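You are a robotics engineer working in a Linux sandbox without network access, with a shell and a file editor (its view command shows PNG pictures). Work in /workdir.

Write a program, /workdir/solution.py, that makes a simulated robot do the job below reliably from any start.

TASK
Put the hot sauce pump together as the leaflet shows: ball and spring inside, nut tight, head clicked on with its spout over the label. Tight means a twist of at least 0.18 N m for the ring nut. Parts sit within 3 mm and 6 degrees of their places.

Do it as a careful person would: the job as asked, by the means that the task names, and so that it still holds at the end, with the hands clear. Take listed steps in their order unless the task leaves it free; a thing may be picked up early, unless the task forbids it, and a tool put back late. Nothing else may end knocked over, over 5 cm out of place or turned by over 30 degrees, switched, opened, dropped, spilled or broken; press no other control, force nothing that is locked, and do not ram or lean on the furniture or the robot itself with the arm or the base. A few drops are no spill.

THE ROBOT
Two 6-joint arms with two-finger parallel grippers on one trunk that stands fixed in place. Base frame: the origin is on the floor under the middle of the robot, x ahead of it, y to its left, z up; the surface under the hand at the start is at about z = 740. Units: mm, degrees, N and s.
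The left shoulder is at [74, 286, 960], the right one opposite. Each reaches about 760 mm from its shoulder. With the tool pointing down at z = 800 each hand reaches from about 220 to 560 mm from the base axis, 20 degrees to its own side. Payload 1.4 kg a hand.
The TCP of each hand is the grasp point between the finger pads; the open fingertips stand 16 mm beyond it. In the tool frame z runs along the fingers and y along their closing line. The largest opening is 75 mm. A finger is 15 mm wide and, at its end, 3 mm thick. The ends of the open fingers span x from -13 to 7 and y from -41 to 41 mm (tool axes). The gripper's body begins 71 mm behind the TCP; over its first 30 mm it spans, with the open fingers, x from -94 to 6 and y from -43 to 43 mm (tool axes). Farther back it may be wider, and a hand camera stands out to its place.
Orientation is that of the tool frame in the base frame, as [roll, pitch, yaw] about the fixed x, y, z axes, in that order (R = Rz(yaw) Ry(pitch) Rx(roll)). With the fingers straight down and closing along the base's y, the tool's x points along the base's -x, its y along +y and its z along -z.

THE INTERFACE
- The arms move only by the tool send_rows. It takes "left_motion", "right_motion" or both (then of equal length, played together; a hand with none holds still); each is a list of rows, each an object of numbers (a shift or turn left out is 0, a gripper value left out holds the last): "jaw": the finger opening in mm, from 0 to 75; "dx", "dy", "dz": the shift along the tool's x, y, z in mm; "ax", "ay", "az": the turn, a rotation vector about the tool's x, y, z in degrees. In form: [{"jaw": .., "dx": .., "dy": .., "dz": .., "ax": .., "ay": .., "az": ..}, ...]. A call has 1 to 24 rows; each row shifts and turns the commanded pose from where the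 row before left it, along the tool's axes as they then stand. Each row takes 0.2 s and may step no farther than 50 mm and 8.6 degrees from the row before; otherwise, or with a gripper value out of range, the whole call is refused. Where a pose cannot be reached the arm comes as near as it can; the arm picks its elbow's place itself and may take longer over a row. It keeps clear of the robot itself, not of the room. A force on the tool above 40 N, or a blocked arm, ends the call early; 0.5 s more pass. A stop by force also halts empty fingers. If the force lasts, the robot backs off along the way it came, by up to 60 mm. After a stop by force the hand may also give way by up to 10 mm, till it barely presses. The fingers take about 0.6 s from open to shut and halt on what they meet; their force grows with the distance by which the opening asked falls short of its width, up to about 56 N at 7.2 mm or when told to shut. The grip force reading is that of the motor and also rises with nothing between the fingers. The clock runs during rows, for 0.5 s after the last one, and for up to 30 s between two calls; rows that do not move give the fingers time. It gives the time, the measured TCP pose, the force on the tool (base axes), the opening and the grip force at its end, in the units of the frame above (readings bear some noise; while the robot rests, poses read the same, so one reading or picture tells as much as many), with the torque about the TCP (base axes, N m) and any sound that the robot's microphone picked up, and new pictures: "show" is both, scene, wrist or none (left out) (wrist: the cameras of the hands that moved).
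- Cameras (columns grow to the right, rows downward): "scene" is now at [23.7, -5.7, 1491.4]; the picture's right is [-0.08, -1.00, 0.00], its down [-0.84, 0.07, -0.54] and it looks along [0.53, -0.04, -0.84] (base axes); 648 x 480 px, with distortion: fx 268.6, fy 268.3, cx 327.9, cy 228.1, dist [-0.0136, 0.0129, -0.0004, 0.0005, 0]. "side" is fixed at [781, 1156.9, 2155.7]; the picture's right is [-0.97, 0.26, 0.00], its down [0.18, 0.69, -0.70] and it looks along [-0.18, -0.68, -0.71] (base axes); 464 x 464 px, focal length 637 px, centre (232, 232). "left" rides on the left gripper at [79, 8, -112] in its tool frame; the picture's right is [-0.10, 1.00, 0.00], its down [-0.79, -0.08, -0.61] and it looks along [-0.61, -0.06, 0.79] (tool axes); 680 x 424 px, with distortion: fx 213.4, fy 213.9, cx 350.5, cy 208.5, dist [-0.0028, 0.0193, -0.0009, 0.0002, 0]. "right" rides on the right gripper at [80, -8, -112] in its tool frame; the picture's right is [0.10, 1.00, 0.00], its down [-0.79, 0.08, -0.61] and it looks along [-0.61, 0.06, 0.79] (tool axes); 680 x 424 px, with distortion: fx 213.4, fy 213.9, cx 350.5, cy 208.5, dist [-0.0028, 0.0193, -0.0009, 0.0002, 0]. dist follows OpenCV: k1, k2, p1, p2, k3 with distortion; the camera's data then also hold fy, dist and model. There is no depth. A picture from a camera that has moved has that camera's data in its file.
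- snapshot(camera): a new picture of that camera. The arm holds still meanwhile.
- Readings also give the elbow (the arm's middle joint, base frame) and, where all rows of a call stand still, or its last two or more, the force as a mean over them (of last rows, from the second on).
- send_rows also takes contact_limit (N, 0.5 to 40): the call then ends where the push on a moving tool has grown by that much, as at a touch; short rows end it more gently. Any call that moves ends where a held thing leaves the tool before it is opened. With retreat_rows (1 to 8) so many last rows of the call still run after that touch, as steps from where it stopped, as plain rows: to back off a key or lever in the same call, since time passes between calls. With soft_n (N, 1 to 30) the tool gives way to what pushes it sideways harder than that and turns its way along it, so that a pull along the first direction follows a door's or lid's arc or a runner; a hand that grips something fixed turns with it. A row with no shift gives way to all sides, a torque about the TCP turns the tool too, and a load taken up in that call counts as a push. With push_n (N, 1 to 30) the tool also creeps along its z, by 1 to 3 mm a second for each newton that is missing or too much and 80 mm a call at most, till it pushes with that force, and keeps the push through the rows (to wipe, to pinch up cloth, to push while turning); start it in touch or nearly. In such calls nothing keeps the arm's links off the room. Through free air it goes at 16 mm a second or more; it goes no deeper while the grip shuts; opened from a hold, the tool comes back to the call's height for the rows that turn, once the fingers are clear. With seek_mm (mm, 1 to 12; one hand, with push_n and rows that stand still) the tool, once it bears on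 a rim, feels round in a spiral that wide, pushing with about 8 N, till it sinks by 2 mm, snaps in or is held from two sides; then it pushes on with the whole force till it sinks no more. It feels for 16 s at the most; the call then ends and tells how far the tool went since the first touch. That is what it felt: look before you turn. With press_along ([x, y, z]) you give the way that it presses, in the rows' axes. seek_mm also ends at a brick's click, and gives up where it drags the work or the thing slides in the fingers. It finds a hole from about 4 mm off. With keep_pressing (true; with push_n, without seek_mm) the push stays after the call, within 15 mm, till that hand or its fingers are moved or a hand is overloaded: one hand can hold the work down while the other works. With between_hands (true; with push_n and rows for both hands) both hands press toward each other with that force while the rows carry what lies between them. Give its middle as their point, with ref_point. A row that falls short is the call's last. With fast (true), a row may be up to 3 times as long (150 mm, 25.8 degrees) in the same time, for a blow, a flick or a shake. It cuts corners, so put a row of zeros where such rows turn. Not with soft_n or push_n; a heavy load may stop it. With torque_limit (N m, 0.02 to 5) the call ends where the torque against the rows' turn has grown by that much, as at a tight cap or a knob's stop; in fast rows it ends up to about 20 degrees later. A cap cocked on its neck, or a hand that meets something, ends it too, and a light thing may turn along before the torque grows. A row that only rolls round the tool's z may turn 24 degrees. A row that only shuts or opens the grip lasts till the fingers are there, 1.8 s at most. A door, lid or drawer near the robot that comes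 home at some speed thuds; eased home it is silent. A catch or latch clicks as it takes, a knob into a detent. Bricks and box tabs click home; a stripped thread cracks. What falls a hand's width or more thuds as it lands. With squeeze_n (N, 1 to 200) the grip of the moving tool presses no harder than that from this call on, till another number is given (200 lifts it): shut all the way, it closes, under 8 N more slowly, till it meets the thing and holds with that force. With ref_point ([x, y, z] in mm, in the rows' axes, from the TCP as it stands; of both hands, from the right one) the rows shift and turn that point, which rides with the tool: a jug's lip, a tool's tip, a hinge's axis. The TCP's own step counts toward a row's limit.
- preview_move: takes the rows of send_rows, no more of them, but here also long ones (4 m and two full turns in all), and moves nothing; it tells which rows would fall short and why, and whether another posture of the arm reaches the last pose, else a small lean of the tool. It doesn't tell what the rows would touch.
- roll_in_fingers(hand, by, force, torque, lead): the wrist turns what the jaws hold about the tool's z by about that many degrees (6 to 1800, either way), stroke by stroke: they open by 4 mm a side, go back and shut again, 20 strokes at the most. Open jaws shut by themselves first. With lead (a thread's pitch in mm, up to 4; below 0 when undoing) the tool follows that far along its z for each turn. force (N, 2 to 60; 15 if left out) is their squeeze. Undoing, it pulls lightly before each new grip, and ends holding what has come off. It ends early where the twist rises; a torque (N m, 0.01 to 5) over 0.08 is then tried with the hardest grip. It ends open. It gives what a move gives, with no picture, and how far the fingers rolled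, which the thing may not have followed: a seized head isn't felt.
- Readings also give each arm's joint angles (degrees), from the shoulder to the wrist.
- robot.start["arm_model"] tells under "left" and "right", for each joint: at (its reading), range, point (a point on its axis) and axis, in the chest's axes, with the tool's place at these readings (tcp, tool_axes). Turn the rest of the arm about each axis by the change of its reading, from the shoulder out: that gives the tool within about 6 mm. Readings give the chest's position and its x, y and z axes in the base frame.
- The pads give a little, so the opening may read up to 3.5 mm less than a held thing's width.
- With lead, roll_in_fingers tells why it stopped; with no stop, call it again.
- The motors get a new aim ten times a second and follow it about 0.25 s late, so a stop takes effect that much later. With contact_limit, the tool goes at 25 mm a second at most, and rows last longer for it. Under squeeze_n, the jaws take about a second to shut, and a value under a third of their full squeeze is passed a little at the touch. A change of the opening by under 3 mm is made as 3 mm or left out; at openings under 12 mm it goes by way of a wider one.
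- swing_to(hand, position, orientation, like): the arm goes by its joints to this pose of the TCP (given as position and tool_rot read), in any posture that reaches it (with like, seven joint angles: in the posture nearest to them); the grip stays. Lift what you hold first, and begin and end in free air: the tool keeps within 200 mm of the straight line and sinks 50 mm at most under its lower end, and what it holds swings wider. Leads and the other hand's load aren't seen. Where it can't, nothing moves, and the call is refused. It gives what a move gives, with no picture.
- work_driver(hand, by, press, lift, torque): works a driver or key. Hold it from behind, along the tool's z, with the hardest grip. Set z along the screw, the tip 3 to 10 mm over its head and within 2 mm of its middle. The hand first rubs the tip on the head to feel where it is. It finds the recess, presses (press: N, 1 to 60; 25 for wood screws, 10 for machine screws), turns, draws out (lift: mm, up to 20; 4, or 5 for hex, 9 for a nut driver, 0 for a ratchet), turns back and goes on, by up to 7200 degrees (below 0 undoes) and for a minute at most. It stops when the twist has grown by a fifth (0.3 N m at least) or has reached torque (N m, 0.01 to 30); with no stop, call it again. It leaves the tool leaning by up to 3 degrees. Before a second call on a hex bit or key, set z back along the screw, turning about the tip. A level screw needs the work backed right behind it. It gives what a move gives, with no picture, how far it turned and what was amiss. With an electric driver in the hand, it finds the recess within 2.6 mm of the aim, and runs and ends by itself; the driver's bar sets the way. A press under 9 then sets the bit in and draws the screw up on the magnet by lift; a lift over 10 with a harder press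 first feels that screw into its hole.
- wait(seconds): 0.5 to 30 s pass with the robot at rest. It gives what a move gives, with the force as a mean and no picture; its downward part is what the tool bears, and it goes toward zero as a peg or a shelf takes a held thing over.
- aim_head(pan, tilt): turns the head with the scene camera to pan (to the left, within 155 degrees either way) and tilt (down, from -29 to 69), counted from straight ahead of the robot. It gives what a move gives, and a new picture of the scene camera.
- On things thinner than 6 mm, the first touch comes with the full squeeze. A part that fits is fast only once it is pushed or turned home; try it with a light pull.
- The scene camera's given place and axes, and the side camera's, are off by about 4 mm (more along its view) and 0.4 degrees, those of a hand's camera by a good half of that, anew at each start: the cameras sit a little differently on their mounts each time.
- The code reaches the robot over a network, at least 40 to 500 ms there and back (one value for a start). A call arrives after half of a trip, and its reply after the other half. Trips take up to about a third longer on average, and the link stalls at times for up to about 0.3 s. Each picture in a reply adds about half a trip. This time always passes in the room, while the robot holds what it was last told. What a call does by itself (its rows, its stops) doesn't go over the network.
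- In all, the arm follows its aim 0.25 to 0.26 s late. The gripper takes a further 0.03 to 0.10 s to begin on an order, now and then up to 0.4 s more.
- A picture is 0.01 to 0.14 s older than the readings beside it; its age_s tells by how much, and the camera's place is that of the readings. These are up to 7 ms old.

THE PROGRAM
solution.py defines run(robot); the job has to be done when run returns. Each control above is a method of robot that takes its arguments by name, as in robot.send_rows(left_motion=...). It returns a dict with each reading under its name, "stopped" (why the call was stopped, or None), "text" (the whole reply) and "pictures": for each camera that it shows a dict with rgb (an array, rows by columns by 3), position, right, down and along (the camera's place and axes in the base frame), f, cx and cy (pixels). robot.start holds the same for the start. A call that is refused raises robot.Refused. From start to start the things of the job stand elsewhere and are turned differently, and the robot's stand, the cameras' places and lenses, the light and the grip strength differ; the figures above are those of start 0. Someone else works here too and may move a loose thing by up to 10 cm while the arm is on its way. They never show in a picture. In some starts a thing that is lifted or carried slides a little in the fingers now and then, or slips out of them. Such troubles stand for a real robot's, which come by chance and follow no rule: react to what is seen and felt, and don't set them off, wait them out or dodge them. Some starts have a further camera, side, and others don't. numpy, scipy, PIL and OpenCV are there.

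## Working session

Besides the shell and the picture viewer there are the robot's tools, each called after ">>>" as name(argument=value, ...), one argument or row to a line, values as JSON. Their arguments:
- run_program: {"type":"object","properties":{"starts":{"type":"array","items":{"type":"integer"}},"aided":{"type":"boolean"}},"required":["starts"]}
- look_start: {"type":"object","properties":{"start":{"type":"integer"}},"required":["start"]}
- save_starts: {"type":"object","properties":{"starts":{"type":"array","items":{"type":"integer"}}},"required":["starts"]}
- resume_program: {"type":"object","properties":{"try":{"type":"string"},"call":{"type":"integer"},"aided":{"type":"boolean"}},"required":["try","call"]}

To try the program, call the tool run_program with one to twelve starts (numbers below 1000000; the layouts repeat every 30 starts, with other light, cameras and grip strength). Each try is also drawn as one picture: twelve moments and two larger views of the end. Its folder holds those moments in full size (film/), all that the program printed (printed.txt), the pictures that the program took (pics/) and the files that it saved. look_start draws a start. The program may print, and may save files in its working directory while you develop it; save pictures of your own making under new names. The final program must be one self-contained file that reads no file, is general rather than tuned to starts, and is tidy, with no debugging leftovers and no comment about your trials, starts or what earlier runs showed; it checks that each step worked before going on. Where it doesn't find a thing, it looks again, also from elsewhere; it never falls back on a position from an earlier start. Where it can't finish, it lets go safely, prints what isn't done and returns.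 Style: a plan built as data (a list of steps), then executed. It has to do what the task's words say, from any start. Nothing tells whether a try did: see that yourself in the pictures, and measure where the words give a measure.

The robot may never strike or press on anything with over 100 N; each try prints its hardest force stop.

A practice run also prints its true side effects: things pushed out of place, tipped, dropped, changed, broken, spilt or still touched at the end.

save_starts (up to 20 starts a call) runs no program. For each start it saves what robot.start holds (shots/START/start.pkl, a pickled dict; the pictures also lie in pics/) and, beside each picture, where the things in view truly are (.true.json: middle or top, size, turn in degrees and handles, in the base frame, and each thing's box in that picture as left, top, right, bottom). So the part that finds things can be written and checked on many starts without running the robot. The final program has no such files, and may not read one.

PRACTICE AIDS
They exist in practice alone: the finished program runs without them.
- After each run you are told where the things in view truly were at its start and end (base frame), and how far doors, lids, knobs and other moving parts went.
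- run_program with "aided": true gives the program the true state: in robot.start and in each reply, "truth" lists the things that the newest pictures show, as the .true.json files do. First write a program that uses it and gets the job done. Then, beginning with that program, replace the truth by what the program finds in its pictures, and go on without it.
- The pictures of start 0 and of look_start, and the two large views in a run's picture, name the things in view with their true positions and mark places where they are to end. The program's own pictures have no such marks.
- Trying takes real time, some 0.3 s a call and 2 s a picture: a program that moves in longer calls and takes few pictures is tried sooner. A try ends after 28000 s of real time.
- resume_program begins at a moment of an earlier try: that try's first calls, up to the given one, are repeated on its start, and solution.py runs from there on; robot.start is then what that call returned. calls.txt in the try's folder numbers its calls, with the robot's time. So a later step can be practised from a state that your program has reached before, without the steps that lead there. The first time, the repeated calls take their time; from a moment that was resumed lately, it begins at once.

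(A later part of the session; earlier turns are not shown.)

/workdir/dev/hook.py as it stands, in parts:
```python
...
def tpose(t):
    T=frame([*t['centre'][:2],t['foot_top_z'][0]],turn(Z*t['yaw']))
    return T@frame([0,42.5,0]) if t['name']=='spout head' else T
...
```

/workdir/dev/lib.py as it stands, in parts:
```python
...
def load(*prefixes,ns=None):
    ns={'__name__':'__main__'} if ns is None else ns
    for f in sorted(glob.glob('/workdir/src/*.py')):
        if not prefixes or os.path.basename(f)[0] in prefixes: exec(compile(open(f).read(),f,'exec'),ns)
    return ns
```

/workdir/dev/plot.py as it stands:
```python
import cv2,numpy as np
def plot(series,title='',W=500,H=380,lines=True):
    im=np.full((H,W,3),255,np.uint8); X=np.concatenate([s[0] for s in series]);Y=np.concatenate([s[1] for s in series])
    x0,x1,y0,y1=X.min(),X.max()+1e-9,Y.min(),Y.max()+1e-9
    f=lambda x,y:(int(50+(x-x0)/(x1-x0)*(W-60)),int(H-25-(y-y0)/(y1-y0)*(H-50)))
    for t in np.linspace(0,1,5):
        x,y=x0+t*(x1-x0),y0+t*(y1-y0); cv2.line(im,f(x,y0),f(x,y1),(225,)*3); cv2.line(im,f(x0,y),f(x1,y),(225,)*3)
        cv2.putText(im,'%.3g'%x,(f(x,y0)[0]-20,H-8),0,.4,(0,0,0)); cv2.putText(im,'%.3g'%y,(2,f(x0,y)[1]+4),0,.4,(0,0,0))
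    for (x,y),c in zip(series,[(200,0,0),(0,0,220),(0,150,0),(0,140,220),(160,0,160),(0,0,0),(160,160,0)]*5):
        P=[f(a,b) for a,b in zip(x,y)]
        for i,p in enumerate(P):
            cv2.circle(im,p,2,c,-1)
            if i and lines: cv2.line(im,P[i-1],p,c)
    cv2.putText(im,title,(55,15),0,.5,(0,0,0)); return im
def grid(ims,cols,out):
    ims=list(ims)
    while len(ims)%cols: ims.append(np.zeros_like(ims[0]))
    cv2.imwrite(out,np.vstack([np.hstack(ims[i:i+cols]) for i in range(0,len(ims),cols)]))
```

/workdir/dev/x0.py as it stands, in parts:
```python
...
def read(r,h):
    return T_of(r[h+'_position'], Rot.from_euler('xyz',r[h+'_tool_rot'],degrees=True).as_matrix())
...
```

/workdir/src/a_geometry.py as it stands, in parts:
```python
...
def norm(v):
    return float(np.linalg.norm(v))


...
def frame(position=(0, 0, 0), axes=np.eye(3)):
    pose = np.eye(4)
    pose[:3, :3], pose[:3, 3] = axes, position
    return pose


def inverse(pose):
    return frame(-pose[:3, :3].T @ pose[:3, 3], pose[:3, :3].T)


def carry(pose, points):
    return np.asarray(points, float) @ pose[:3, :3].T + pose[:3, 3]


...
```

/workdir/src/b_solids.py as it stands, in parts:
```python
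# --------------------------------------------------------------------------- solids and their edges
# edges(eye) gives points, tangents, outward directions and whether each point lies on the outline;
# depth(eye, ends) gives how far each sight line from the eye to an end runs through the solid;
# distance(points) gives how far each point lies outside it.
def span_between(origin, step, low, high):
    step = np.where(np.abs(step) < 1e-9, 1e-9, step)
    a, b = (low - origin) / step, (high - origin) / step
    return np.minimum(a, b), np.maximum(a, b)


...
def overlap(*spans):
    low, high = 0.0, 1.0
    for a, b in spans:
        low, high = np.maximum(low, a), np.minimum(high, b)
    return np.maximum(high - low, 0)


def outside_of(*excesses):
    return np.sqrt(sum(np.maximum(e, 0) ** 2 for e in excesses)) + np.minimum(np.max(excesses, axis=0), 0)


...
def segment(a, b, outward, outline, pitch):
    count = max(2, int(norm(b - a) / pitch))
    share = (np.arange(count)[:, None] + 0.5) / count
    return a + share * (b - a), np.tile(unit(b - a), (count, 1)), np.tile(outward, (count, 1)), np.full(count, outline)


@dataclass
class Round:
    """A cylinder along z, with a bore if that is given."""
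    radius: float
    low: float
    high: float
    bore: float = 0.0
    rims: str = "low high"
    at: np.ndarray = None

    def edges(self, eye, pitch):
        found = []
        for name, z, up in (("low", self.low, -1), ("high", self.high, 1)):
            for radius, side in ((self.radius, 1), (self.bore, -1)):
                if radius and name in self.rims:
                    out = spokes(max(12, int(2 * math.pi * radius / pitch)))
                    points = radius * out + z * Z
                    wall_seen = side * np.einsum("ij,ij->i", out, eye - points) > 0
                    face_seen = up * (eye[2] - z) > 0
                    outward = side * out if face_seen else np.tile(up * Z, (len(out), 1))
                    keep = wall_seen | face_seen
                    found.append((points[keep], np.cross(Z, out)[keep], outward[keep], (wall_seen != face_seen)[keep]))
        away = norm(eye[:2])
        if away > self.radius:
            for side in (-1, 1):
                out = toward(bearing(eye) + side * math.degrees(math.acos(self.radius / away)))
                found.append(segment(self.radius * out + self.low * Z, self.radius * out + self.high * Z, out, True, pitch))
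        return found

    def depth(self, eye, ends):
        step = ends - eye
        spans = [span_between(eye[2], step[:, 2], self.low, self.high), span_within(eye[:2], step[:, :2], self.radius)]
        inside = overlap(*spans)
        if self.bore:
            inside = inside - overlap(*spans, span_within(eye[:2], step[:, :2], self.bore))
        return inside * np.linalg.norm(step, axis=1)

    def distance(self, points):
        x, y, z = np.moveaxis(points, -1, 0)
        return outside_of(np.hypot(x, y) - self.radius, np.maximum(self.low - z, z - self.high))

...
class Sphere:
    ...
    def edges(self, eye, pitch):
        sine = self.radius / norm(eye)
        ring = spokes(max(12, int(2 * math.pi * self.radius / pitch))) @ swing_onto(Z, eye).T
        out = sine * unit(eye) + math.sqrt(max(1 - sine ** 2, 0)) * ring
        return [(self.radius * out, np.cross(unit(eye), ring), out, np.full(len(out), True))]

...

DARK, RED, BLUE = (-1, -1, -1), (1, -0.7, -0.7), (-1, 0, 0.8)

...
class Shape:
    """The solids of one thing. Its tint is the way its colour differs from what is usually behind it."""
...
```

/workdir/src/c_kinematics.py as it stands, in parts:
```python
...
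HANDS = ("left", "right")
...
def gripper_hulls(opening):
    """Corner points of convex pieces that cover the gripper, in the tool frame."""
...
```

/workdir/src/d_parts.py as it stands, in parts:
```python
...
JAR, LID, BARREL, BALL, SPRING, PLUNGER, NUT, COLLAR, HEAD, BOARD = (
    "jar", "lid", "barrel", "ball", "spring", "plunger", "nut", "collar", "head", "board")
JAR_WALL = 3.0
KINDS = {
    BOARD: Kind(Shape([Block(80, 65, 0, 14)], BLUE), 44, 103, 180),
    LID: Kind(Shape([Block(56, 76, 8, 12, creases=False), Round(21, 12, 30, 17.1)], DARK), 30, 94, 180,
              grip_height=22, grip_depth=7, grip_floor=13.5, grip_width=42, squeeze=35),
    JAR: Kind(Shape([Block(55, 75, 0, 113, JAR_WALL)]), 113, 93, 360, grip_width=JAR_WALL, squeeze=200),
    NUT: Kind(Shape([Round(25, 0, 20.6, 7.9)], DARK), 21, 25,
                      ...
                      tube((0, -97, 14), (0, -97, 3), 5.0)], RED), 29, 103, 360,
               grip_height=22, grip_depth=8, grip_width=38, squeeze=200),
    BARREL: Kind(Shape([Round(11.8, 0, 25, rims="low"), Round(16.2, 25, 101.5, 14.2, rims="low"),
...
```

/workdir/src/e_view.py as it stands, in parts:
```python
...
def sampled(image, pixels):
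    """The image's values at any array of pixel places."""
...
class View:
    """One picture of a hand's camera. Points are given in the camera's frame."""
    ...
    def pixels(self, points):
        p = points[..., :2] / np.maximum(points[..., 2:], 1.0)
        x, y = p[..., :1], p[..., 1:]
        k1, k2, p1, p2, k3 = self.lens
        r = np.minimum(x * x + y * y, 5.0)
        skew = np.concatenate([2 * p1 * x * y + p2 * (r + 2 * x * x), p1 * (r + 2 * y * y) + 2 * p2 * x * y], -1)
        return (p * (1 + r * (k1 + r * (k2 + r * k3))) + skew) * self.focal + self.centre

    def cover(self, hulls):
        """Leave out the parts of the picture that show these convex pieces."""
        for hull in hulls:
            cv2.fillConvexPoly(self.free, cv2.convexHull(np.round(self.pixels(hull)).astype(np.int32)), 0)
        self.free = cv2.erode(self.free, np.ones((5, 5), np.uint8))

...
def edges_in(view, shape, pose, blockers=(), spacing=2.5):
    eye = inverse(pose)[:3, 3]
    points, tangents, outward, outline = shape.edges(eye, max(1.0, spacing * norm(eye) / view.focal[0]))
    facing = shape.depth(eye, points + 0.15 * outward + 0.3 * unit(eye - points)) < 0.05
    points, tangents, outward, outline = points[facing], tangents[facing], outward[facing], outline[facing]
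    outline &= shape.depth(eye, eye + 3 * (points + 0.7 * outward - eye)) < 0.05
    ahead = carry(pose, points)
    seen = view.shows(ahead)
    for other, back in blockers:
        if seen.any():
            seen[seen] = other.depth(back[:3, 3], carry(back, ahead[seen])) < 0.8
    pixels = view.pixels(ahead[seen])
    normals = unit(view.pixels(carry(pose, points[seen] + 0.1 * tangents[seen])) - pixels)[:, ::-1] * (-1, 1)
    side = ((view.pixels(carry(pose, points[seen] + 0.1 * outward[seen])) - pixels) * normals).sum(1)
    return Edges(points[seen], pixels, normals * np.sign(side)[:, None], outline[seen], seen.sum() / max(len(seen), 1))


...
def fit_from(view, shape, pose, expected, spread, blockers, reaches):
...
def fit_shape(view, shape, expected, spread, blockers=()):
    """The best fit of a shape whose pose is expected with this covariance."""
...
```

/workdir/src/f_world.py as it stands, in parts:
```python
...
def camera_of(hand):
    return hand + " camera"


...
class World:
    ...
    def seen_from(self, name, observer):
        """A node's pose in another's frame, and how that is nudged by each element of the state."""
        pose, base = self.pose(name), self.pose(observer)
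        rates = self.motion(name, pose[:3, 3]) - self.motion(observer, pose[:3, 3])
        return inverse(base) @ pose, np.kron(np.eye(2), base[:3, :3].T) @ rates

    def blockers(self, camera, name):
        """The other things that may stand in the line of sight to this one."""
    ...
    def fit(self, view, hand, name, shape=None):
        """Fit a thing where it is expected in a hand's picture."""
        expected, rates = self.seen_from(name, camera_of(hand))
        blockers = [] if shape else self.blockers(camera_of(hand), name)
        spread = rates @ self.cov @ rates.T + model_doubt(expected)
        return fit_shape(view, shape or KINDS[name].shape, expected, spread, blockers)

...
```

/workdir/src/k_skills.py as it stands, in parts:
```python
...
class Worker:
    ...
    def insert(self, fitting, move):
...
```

>>> run_program(
  starts=[4],
  aided=true,
)

```text
start 4: the program ran to its end; ended at 345 s after 120 calls; force stops 0; side effects: none; picture: runs/011_start4/film.png
truly, at the start (base frame, mm): steel sauce jar middle [346.0, -123.0, 796.0], turned 90.0 degrees; pump lid middle [429.0, 75.0, 755.0], turned -80.0 degrees; pump barrel middle [603.0, 16.0, 792.0], turned 9.0 degrees; valve ball middle [354.0, -239.0, 747.0], turned 27.0 degrees; pump spring middle [592.0, -144.0, 760.0], turned 52.0 degrees; pump plunger middle [399.0, -29.0, 780.0], turned 169.0 degrees; portion collar middle [506.0, -52.0, 747.0], turned -179.0 degrees; ring nut middle [423.0, -511.0, 750.0], turned 74.0 degrees; spout head middle [583.0, 296.0, 754.0], turned 8.0 degrees; drying board middle [470.0, -280.0, 762.0], turned -90.0 degrees
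truly, at the end (base frame, mm): steel sauce jar middle [346.0, -123.0, 796.0], turned 90.0 degrees; pump lid middle [347.0, -120.0, 864.0], turned -92.0 degrees; pump barrel middle [347.0, -118.0, 830.0], turned 13.0 degrees; pump spring middle [346.0, -119.0, 829.0], turned 56.0 degrees; pump plunger middle [347.0, -123.0, 890.0], turned 111.0 degrees; portion collar middle [506.0, -52.0, 747.0], turned -179.0 degrees; ring nut middle [423.0, -511.0, 750.0], turned 74.0 degrees; spout head middle [583.0, 296.0, 754.0], turned 8.0 degrees; drying board middle [470.0, -280.0, 762.0], turned -90.0 degrees
```

```bash
cd /workdir; cat runs/011_start4/out.txt
```

```text
    pic 1 l lid 0.73 head 0.70
    pic 2 l lid 0.73 jar 0.58 plunger 0.65 collar 0.62
    pic 3 l lid 0.73 jar 0.43 plunger 0.69
    pic 4 r board 0.86 jar 0.69 nut 0.85
    pic 5 r board 0.75 lid 0.74 jar 0.74 plunger 0.70 collar 0.58 ball 0.68
    pic 6 r board 0.73 jar 0.50 plunger 0.61 collar 0.68
{'left': array([-0.55, -0.45,  0.68,  2.27,  1.3 ,  2.47,  0.  , -0.  , -0.  ,  0.  ,  0.02, -0.  ]), 'right': array([ 1.08, -0.36, -0.33,  0.31,  1.47,  0.3 ,  0.  , -0.  , -0.  ,  0.  , -0.  ,  0.  ])}
CKPT survey call 24
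===== lid
right 15.682174886254746 tilt 20.0
    pic 7 r lid 0.73 barrel 0.58 plunger 0.69 collar 0.92
    pic 8 r lid 0.72 barrel 0.55 plunger 0.74 collar 0.81
    pic 9 r lid 0.68 barrel 0.56 plunger 0.67 collar 0.86
  [31 72s] pick miss [ 0.78 -1.02  0.09]
  [33 76s] grip 41.2 33.6
    pic 10 r lid 0.74 barrel 0.56 plunger 0.66
lid [419, 66] z[741, 781] yaw-80.0 tilt3
    pic 11 r board 0.68 lid 0.65 jar 0.29 ball 0.62
    pic 12 r board 0.68 lid 0.14 jar 0.22 spring 0.45 ball 0.56
  [38 92s] align [-1.3  -1.29 -2.02 -0.3   0.39 -0.01]
    pic 13 r board 0.64 lid 0.13 jar 0.31 spring 0.50 ball 0.65
  [39 96s] align [-0.69 -2.25 -1.64 -0.27  0.19 -0.12]
    pic 14 r board 0.61 lid 0.12 jar 0.24 spring 0.44 ball 0.45
  [40 100s] align [-0.16 -0.88 -0.42 -0.07  0.09 -0.13]
    pic 15 r board 0.58 lid 0.23 jar 0.40
  [41 105s] entered [ 7.38  4.31 11.49  1.29 -1.68  0.04]
    pic 16 r board 0.55 lid 0.24 jar 0.43
  [42 108s] down [ 7.88  6.03 11.14  1.69 -1.8  -0.21]
lid [349, -119] z[851, 884] yaw-96.0 tilt1 | jar [346, -123] z[740, 853] yaw90.0 tilt0
    pic 17 r board 0.65 lid 0.31 jar 0.28 ball 0.53
lid [349, -120] z[845, 888] yaw-95.0 tilt5 | jar [346, -123] z[740, 853] yaw90.0 tilt0
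rel [ -0.   0. 105.] [  0.   0. 180.]
CKPT lid call 44
===== barrel
right 21.25861852741403 tilt 50.0
    pic 18 r barrel 0.59
    pic 19 r barrel 0.56
    pic 20 r head 0.62 barrel 0.44
  [50 129s] pick miss [ 1.1   1.2  -1.12]
  [52 134s] grip 36.6 22.4
    pic 21 r head 0.62 barrel 0.54
barrel [597, 11] z[744, 849] yaw9.0 tilt3
    pic 22 r lid 0.58 barrel 0.56
    pic 23 r lid 0.58 barrel 0.55
  [57 149s] align [-3.75 -1.5  -3.2  -0.29  0.59  0.06]
    pic 24 r lid 0.57 barrel 0.55
  [58 153s] align [-2.22 -1.25 -2.27 -0.27  0.52  0.07]
    pic 25 r lid 0.60 barrel 0.57
  [59 157s] align [-1.54 -0.09 -1.06 -0.16  0.23  0.08]
    pic 26 r lid 0.59 barrel 0.57
  [60 161s] align [-0.47 -0.64 -0.45 -0.17  0.1   0.  ]
    pic 27 r lid 0.57 barrel 0.60
  [61 166s] entered [ 2.84  1.71  6.01  0.45 -0.98  0.08]
    pic 28 r board 0.54 lid 0.42 jar 0.58 barrel 0.56
  [63 175s] down [11.55  2.45  8.43  1.25 -2.24 -0.61]
barrel [347, -120] z[798, 905] yaw12.0 tilt4 | lid [347, -120] z[845, 884] yaw-92.0 tilt4
    pic 29 r board 0.62 lid 0.43 jar 0.58 barrel 0.73
barrel [347, -117] z[777, 884] yaw12.0 tilt4 | lid [347, -120] z[845, 884] yaw-92.0 tilt4
rel [ -0.34   0.24 -71.51] [   0.11   -0.93 -176.1 ]
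CKPT barrel call 65
===== ball
right 17.48198446400167 tilt 0.0
    pic 30 r board 0.69 lid 0.49 jar 0.48 nut 0.90 ball 0.42
    pic 31 r jar 0.45 nut 0.89 ball 0.32
    pic 32 r jar 0.36 nut 0.88 ball 0.52
  [71 197s] pick miss [-0.38 -0.45  0.33]
  [73 202s] grip 12.7 16.5
    pic 33 r board 0.56 jar 0.41 nut 0.89 ball 0.59
ball [349, -240] z[766, 780] yaw27.0 tilt1
    pic 34 r board 0.79 lid 0.62 jar 0.70 barrel 0.85 ball 0.41
    pic 35 r board 0.71 lid 0.61 jar 0.69 barrel 0.82 spring 0.49 ball 0.84
  [78 218s] align [-0.01 -0.31 -0.16 -0.01 -0.05  0.21]
    pic 36 r board 0.69 lid 0.62 jar 0.67 barrel 0.79 spring 0.49 ball 0.70
  [79 222s] entered [ 1.03 -0.47  0.66  0.01 -0.39  0.13]
    pic 37 r board 0.69 lid 0.61 jar 0.65 barrel 0.80 spring 0.41 ball 0.61
  [80 225s] down [ 1.3   0.75  1.71  0.16 -0.44  0.01]
ball [348, -121] z[884, 898] yaw82.0 tilt1 | barrel [347, -117] z[777, 884] yaw12.0 tilt4
    pic 38 r board 0.71 lid 0.66 jar 0.47 barrel 0.86
ball [346, -117] z[786, 809] yaw-65.0 tilt144 | barrel [347, -118] z[777, 884] yaw12.0 tilt4
rel [ 0.  0. 10.] [ 0.29  4.02 -1.53]
CKPT ball call 82
===== spring
right 20.540266324354615 tilt 29.999999999999996
    pic 39 r collar 0.94 spring 0.49
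    pic 40 r collar 0.90 spring 0.51
    pic 41 r collar 0.86 spring 0.46
  [88 246s] pick miss [-5.75  0.22 -1.63]
    pic 42 r collar 0.88 spring 0.45
  [89 250s] pick miss [-0.76  1.19  0.53]
  [91 255s] grip 23.6 10.6
    pic 43 r collar 0.87 spring 0.55
spring [588, -146] z[754, 795] yaw52.0 tilt1
    pic 44 r board 0.70 lid 0.65 jar 0.47 barrel 0.81 spring 0.53
    pic 45 r board 0.68 lid 0.63 jar 0.44 barrel 0.77 spring 0.61
  [96 270s] align [ 0.11  0.57 -0.15 -0.05 -0.14 -0.16]
    pic 46 r board 0.66 lid 0.62 jar 0.43 barrel 0.72 spring 0.53
  [97 275s] entered [ 1.01  1.59  1.37  0.16 -0.2   0.01]
    pic 47 r board 0.63 lid 0.59 jar 0.42 barrel 0.71 spring 0.62
  [98 279s] down [ 1.45  1.36  0.83  0.08 -0.33  0.02]
spring [344, -121] z[865, 906] yaw51.0 tilt2 | barrel [346, -118] z[777, 884] yaw13.0 tilt4
    pic 48 r board 0.65 lid 0.63 jar 0.51 barrel 0.80
spring [345, -118] z[808, 851] yaw56.0 tilt4 | barrel [346, -118] z[777, 884] yaw13.0 tilt4
rel [-0. -0. 25.] [ 0.4   4.2  -1.86]
CKPT spring call 100
===== plunger
right 13.400020159401228 tilt 10.0
    pic 49 r lid 0.55 barrel 0.54 collar 0.88
    pic 50 r lid 0.58 barrel 0.51 collar 0.90
    pic 51 r lid 0.56 collar 0.89
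  [106 300s] pick miss [-0.13  0.07  0.33]
  [108 304s] grip 13.0 23.9
    pic 52 r lid 0.58 barrel 0.51 collar 0.88
plunger [396, -32] z[760, 842] yaw169.0 tilt2
    pic 53 r board 0.79 lid 0.61 jar 0.66 barrel 0.87 plunger 0.77
    pic 54 r board 0.79 lid 0.61 jar 0.65 barrel 0.77 plunger 0.72
  [114 323s] align [-1.32 -0.82 -0.18  0.19  0.34  0.07]
    pic 55 r board 0.77 lid 0.61 jar 0.66 barrel 0.83 plunger 0.73
  [115 328s] align [ 0.21  1.77  1.27  0.16 -0.05  0.21]
    pic 56 r board 0.78 lid 0.59 jar 0.65 barrel 0.80 plunger 0.72
  [116 332s] align [-0.11  0.29  0.   -0.07  0.09 -0.03]
    pic 57 r board 0.76 lid 0.60 jar 0.61 barrel 0.75 plunger 0.70
  [117 336s] entered [-0.07  0.02 -1.47  0.12  0.15 -0.23]
    pic 58 r board 0.77 lid 0.61 jar 0.60 barrel 0.77 plunger 0.67
  [118 341s] down [ 0.48 -1.09  7.42  0.08 -0.22 -0.19]
plunger [347, -120] z[850, 932] yaw111.0 tilt1 | barrel [347, -118] z[777, 884] yaw13.0 tilt4
    pic 59 r board 0.79 lid 0.63 jar 0.60 barrel 0.79 plunger 0.55
plunger [347, -123] z[848, 931] yaw111.0 tilt4 | barrel [347, -118] z[777, 884] yaw13.0 tilt4
rel [-0.54 -0.07 67.31] [ 1.66  1.02 -1.88]
CKPT plunger call 120
```

```bash
cd /workdir; cat > dev/ov.py <<'E'
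import sys,cv2,numpy as np,glob
# ov.py run cols scale crop n...
run=glob.glob('/workdir/runs/%s*'%sys.argv[1])[0]; cols=int(sys.argv[2]); sc=float(sys.argv[3]); crop=sys.argv[4]; ims=[]
crop={'-':'0,0,1360,848','c':'330,230,1030,800','z':'480,300,880,700'}.get(crop,crop); x0,y0,x1,y1=map(int,crop.split(','))
for n in sys.argv[5:]:
    i=cv2.resize(cv2.imread('%s/o%03d.jpg'%(run,int(n)))[y0:y1,x0:x1],None,fx=sc,fy=sc,interpolation=cv2.INTER_AREA); cv2.putText(i,n,(3,16),0,.6,(0,255,255),2); ims.append(i)
while len(ims)%cols: ims.append(np.zeros_like(ims[0]))
cv2.imwrite('/workdir/v/a.png',np.vstack([np.hstack(ims[i:i+cols]) for i in range(0,len(ims),cols)]))
E
python dev/ov.py 011 2 0.6 - 10 11 12 17
```

```text
(no output)
```

View /workdir/v/a.png

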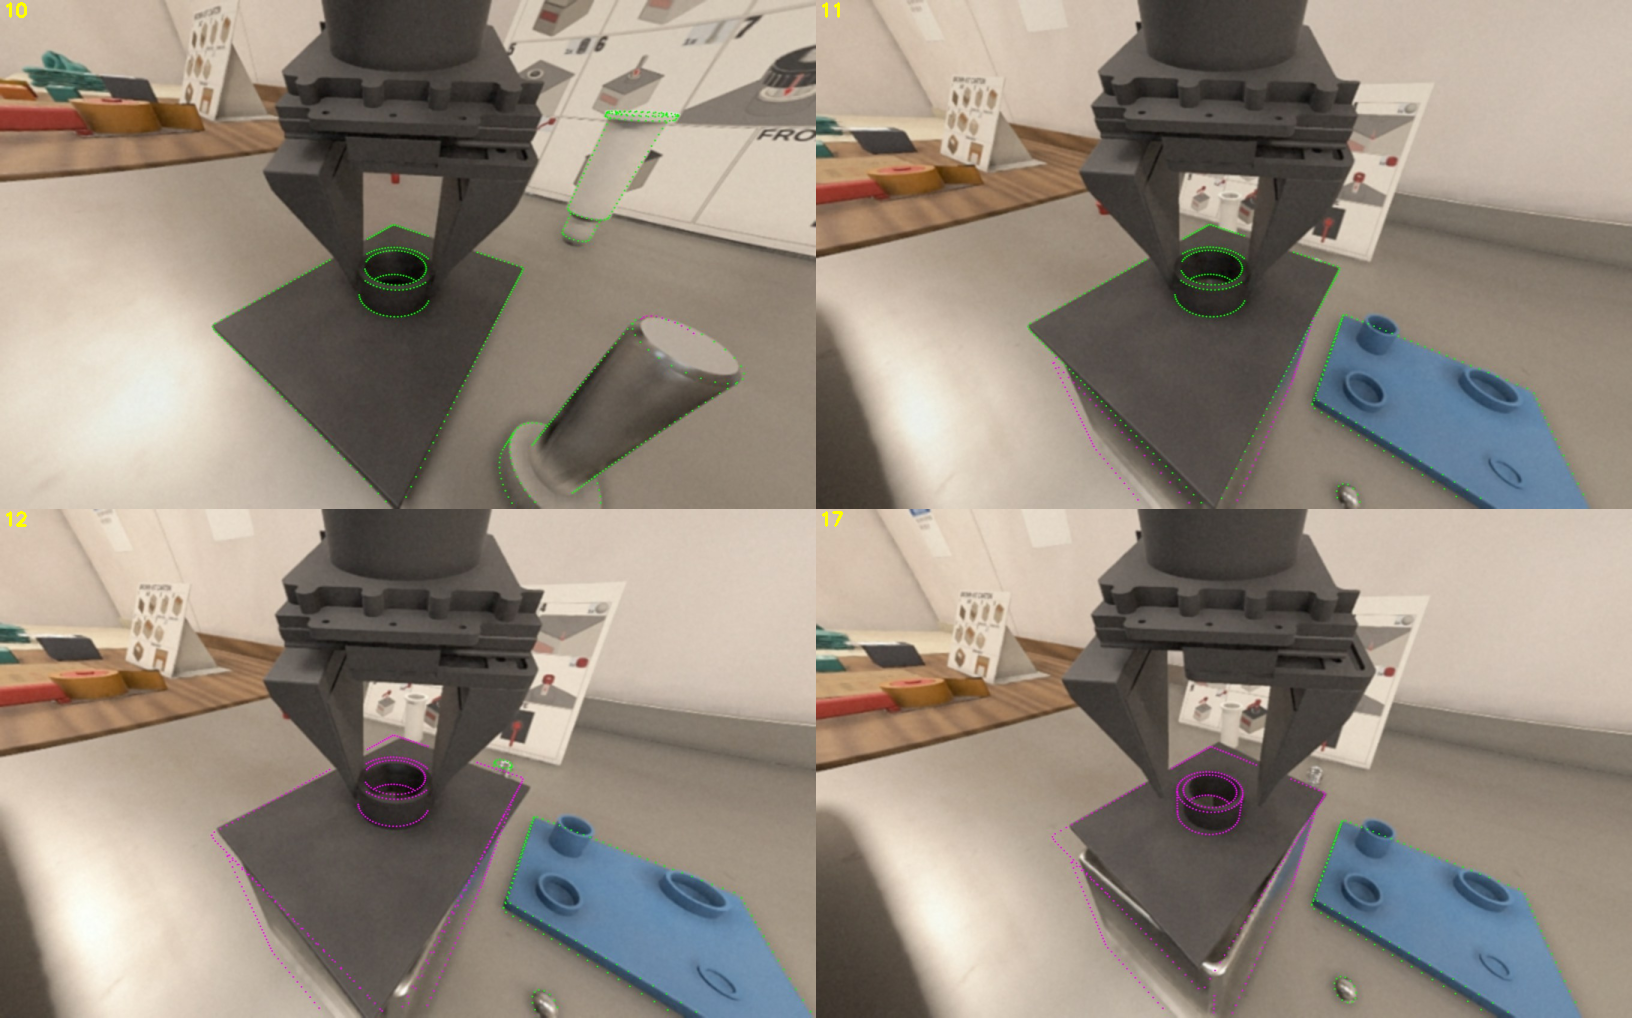

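```bash
cd /workdir; python dev/ov.py 011 2 0.6 - 4 5 55 59
```

```text
(no output)
```

View /workdir/v/a.png

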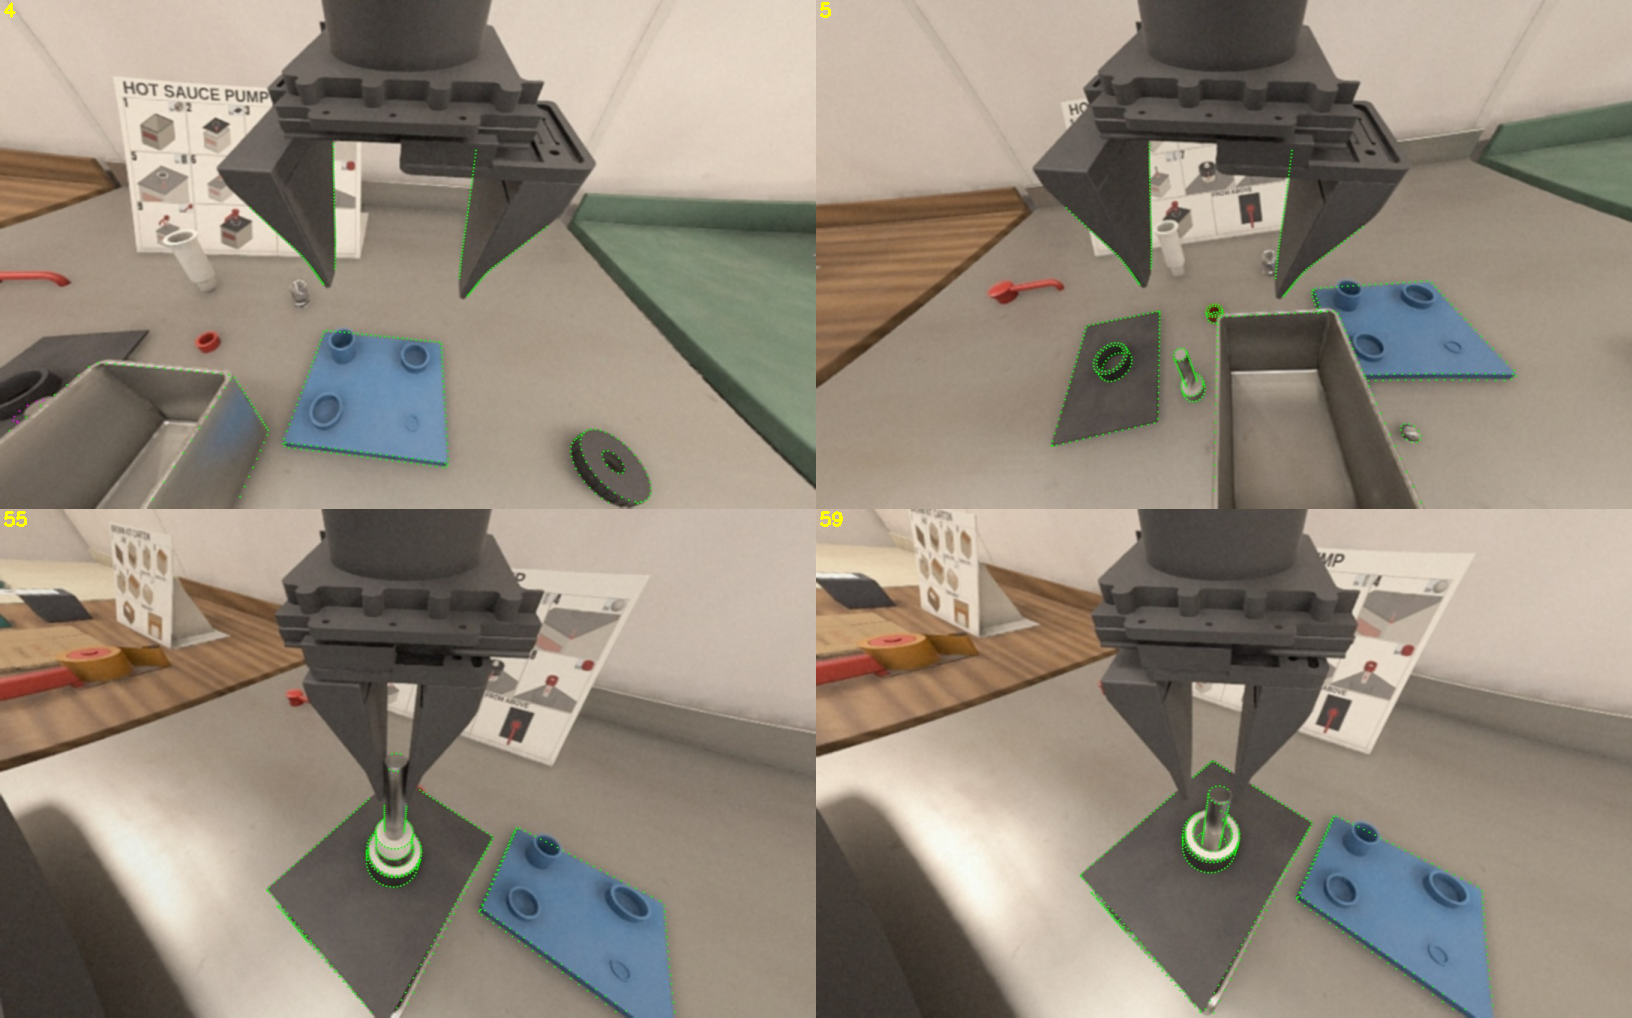

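```bash
cd /workdir; python - <<'E'
import cv2,numpy as np
R='runs/011_start4/'
a=cv2.imread(R+'o004.jpg')[560:848,0:520]; b=cv2.imread(R+'o005.jpg')[490:778,600:1120]; c=cv2.imread(R+'o011.jpg')[560:848,340:860]; d=cv2.imread(R+'o030.jpg')
print(d.shape); d=cv2.resize(d,(520,324))[:288]
cv2.imwrite('v/a.png',cv2.resize(np.vstack([np.hstack([a,b]),np.hstack([c,d])]),None,fx=1.6,fy=1.6,interpolation=cv2.INTER_CUBIC))
E
```

```text
(848, 1360, 3)
```

View /workdir/v/a.png

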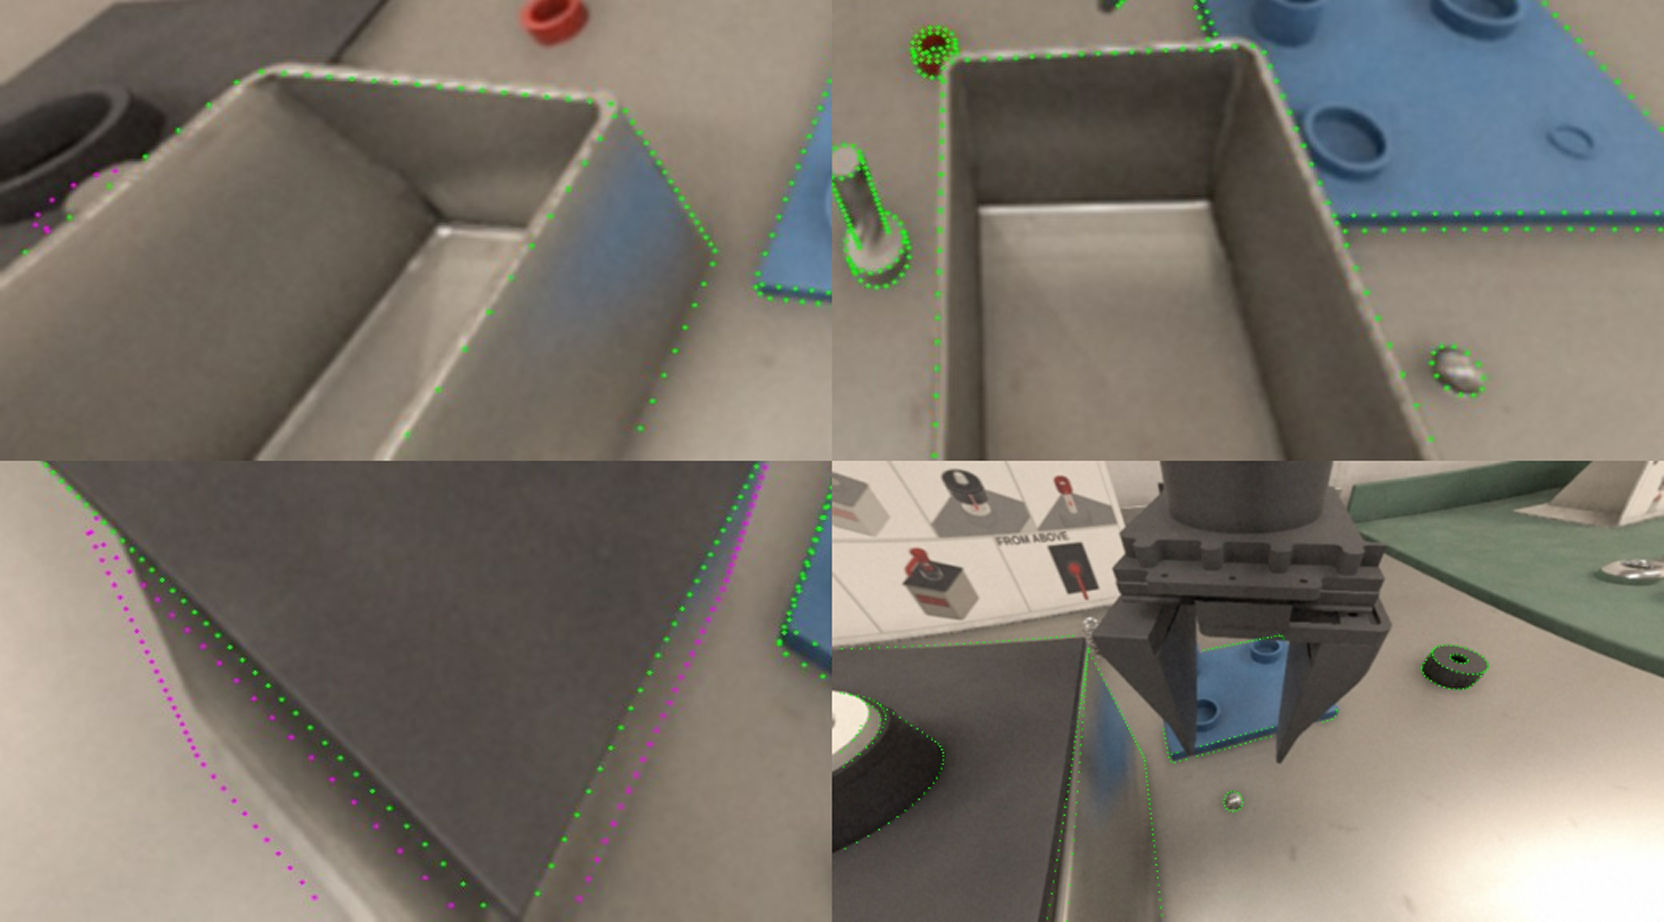

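```bash
cd /workdir; python - <<'E'
s=open('src/b_solids.py').read()
a=s.index('@dataclass\nclass Block:'); b=s.index('@dataclass\nclass Sphere')
s=s[:a]+'''@dataclass
class Block:
    """A box about the z axis."""
    half_x: float
    half_y: float
    low: float
    high: float
    creases: bool = True
    at: np.ndarray = None

    def edges(self, eye, pitch):
        low, high = np.array([-self.half_x, -self.half_y, self.low]), np.array([self.half_x, self.half_y, self.high])
        seen, found = (eye < low, eye > high), []
        for along, i, j in ((0, 1, 2), (1, 0, 2), (2, 0, 1)):
            for m, n in ((0, 0), (0, 1), (1, 0), (1, 1)):
                if seen[m][i] + 0 + seen[n][j] in ((1, 2) if self.creases else (1,)):
                    a, outward = low.copy(), np.zeros(3)
                    a[i], a[j] = (low, high)[m][i], (low, high)[n][j]
                    b = a.copy()
                    b[along] = high[along]
                    outward[i if seen[n][j] else j] = 2 * (m if seen[n][j] else n) - 1
                    found.append(segment(a, b, outward, seen[m][i] != seen[n][j], 1.5 * pitch))
        return found

    def spans(self, eye, step, inset=0.0):
        halves = (self.half_x - inset, self.half_y - inset)
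        return [span_between(eye[2], step[:, 2], self.low, self.high)] + [
            span_between(eye[i], step[:, i], -half, half) for i, half in enumerate(halves)]

    def depth(self, eye, ends):
        return overlap(*self.spans(eye, ends - eye)) * np.linalg.norm(ends - eye, axis=1)

    def across(self, points):
        return outside_of(np.abs(points[..., 0]) - self.half_x, np.abs(points[..., 1]) - self.half_y)

    def distance(self, points):
        return outside_of(self.across(points), np.maximum(self.low - points[..., 2], points[..., 2] - self.high))


@dataclass
class Pot(Block):
    """An open box with rounded corners, whose rim shows as a bright line."""
    wall: float = 3.0
    corner: float = 6.0

    def edges(self, eye, pitch):
        half, found = np.array([self.half_x, self.half_y, 0.0]), []
        for out, along in ((X, Y), (-X, Y), (Y, X), (-Y, X)):
            run = (half - self.corner - 2) * along
            for inset, z, outward, on_rim in ((0, self.high, out, True), (self.wall, self.high, -out, True),
                                              (self.wall, self.wall, -out, False), (0, self.low, out - Z, False)):
                middle = (half - inset) * out + z * Z
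                found.append(segment(middle - run, middle + run, outward, 2 * on_rim, 1.5 * pitch))
        for signs in ((1, 1, 0), (1, -1, 0), (-1, 1, 0), (-1, -1, 0)):
            middle = (half - self.corner) * signs
            sides = Round(self.corner, self.low + 4, self.high - 4, rims="").edges(eye - middle, 1.5 * pitch)
            found += [(p + middle, t, o, 0 * outline) for p, t, o, outline in sides if (o[0] * signs >= 0).all()]
        return found

    def depth(self, eye, ends):
        step, cut = ends - eye, self.half_x + self.half_y - self.corner
        spans = self.spans(eye, step) + [span_between(eye @ d, step @ d, -cut, cut) for d in (X + Y, X - Y)]
        return (overlap(*spans) - overlap(*spans, *self.spans(eye, step, self.wall))) * np.linalg.norm(step, axis=1)

    def across(self, points):
        return np.abs(super().across(points) + self.wall / 2) - self.wall / 2


'''+s[b:]
s=s.replace("np.full(count, outline)","np.full(count, int(outline))").replace("(wall_seen != face_seen)[keep]))","(wall_seen != face_seen)[keep] + 0))").replace("np.full(len(out), True))]","np.full(len(out), 1))]")
s=s.replace("DARK, RED, BLUE = (-1, -1, -1), (1, -0.7, -0.7), (-1, 0, 0.8)","DARK, BRIGHT, RED, BLUE = (-1, -1, -1), (1, 1, 1), (1, -0.7, -0.7), (-1, 0, 0.8)")
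s=s.replace("and whether each point lies on the outline;","and whether each point lies on the outline\n# (1: unless the thing itself lies behind it, 2: always);")
open('src/b_solids.py','w').write(s)
s=open('src/e_view.py').read()
s=s.replace("    outline &= shape.depth(eye, eye + 3 * (points + 0.7 * outward - eye)) < 0.05","    outline = outline > (shape.depth(eye, eye + 3 * (points + 0.7 * outward - eye)) > 0.05)")
open('src/e_view.py','w').write(s)
s=open('src/d_parts.py').read()
s=s.replace("Shape([Block(55, 75, 0, 113, JAR_WALL)])","Shape([Pot(55, 75, 0, 113)], BRIGHT)").replace("JAR_WALL = 3.0\n","").replace("grip_width=JAR_WALL","grip_width=3")
open('src/d_parts.py','w').write(s)
E
cat > dev/base.py <<'E'
import sys,glob,pickle,time,os
sys.path.insert(0,'/workdir/dev')
_ns=globals()
for _f in sorted(glob.glob('/workdir/src/*.py'))+['/workdir/dev/hook.py']: exec(compile(open(_f).read(),_f,'exec'),_ns)
from plot import grid,plot
def rundir(r): return glob.glob('/workdir/runs/%s*'%r)[0]
def shot(r,n):
    h,rep,w=pickle.load(open('%s/w%03d.pkl'%(rundir(r),n),'rb')); v=View(rep['pictures'][h])
    v.cover([carry(inverse(w.nodes[camera_of(h)].pose),x) for x in gripper_hulls(rep[h+'_width'])]); return h,rep,w,v
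def draw(v,fit,size=250,g=.7,text=None,dots=True):
    if fit.edges is None: return np.zeros((size,size,3),np.uint8)
    u=fit.edges.pixels; c=(u.min(0)+u.max(0))/2; h=(u.max(0)-u.min(0)).max()/2+8; k=size/2/h
    M=np.array([[-k,0,size/2+k*c[0]],[0,-k,size/2+k*c[1]]]); im=cv2.warpAffine((255*(v.colour[:,:,::-1]/255.)**g).astype(np.uint8),M,(size,size),flags=cv2.INTER_CUBIC)
    for p in u@M[:,:2].T+M[:,2] if dots else []: cv2.circle(im,tuple((p*8).astype(int)),7,(0,255,0),-1,cv2.LINE_AA,3)
    cv2.putText(im,text or '%.2f'%fit.score,(3,14),0,.5,(0,255,255)); return im
E
cat > dev/jar1.py <<'E'
from base import *
import x0
obs=[]
for n in (2,3,4,5,6,11):
    h,rep,w,v=shot('011',n); cam=camera_of(h)
    w2=shot('011',n+1)[2]; w2.joints=w.joints
    if n==11: w2=w
    obs.append((v,w2.seen_from(JAR,cam)[0],w2.blockers(cam,JAR)))
sp=np.diag(np.r_[3,3,3,1,1,1.]**2)
for s in range(30):
    d=pickle.load(open(f'../shots/{s}/start.pkl','rb')); import json
    for h in HANDS:
        t=[t for t in json.load(open(f'../shots/{s}/pics/000_{h}.true.json'))['things'] if t['name']=='steel sauce jar']
        if not t: continue
        p=d['pictures'][h]; C=frame(p['position'],Rotation.from_matrix(np.c_[p['right'],p['down'],p['along']]).as_matrix()); v=View(p)
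        v.cover([carry(inverse(C)@x0.read(d,h),x) for x in gripper_hulls(75)]); T=inverse(C)@tpose(t[0])
        if norm(T[:3,3])>420: continue
        A=np.block([[np.eye(3),np.radians(np.cross(np.eye(3),T[:3,3]+[0,0,100])).T],[np.zeros((3,3)),np.eye(3)]])
        f=fit_shape(v,KINDS[JAR].shape,T,A@np.diag(np.r_[6,6,6,2.5,2.5,2.5]**2)@A.T)
        if f.edges is not None and f.edges.share>.6 and f.score>.4: obs.append((v,f.pose,[]))
print(len(obs))
def shape(d): return Shape([Pot(d[0],d[1],0,d[2],wall=d[3],corner=d[4])],BRIGHT)
def sc(d): return np.mean([fit_from(v,shape(d),T,T,sp,b,[2,1.4,1,1]).score for v,T,b in obs])
obs=[(v,fit_shape(v,KINDS[JAR].shape,T,sp,b).pose,b) for v,T,b in obs]
d=np.array([55,75,113,3,6.]); print(sc(d))
for i,vals in ((3,(2,2.5,3,3.5,4)),(4,(2,4,6,8)),(2,(111,113,115))):
    print(i,[(x,round(sc(np.r_[d[:i],x,d[i+1:]]),3)) for x in vals])
ims=[];lab=[]
for v,T,b in obs:
    f=fit_from(v,shape(d),T,T,sp,b,[2,1.4,1,1]); ims.append(draw(v,f,400))
    if inverse(f.pose)[1,3]<-130:
        g=np.stack(np.meshgrid(np.arange(-60,60,.4),np.arange(120,-5,-.4)),-1); P=np.stack([g[...,0],-75+0*g[...,0],g[...,1]],-1)
        lab.append(sampled(v.colour,v.pixels(carry(f.pose,P)))[...,::-1].astype(np.uint8))
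grid(ims[:12],4,'../v/a.png'); grid(lab[:8],4,'../v/b.png')
E
cd dev; python jar1.py
```

```text
6
0.6639801581945378
3 [(2, np.float64(0.656)), (2.5, np.float64(0.662)), (3, np.float64(0.664)), (3.5, np.float64(0.656)), (4, np.float64(0.651))]
4 [(2, np.float64(0.653)), (4, np.float64(0.673)), (6, np.float64(0.664)), (8, np.float64(0.636))]
2 [(111, np.float64(0.689)), (113, np.float64(0.664)), (115, np.float64(0.644))]Traceback (most recent call last):
  File "/workdir/dev/jar1.py", line 34, in <module>
    grid(ims[:12],4,'../v/a.png'); grid(lab[:8],4,'../v/b.png')
                                   ~~~~^^^^^^^^^^^^^^^^^^^^^^^^
  File "/workdir/dev/plot.py", line 18, in grid
    cv2.imwrite(out,np.vstack([np.hstack(ims[i:i+cols]) for i in range(0,len(ims),cols)]))
                    ~~~~~~~~~^^^^^^^^^^^^^^^^^^^^^^^^^^^^^^^^^^^^^^^^^^^^^^^^^^^^^^^^^^^^
    return _nx.concatenate(arrs, 0, dtype=dtype, casting=casting)
           ~~~~~~~~~~~~~~~^^^^^^^^^^^^^^^^^^^^^^^^^^^^^^^^^^^^^^^
ValueError: need at least one array to concatenate
```

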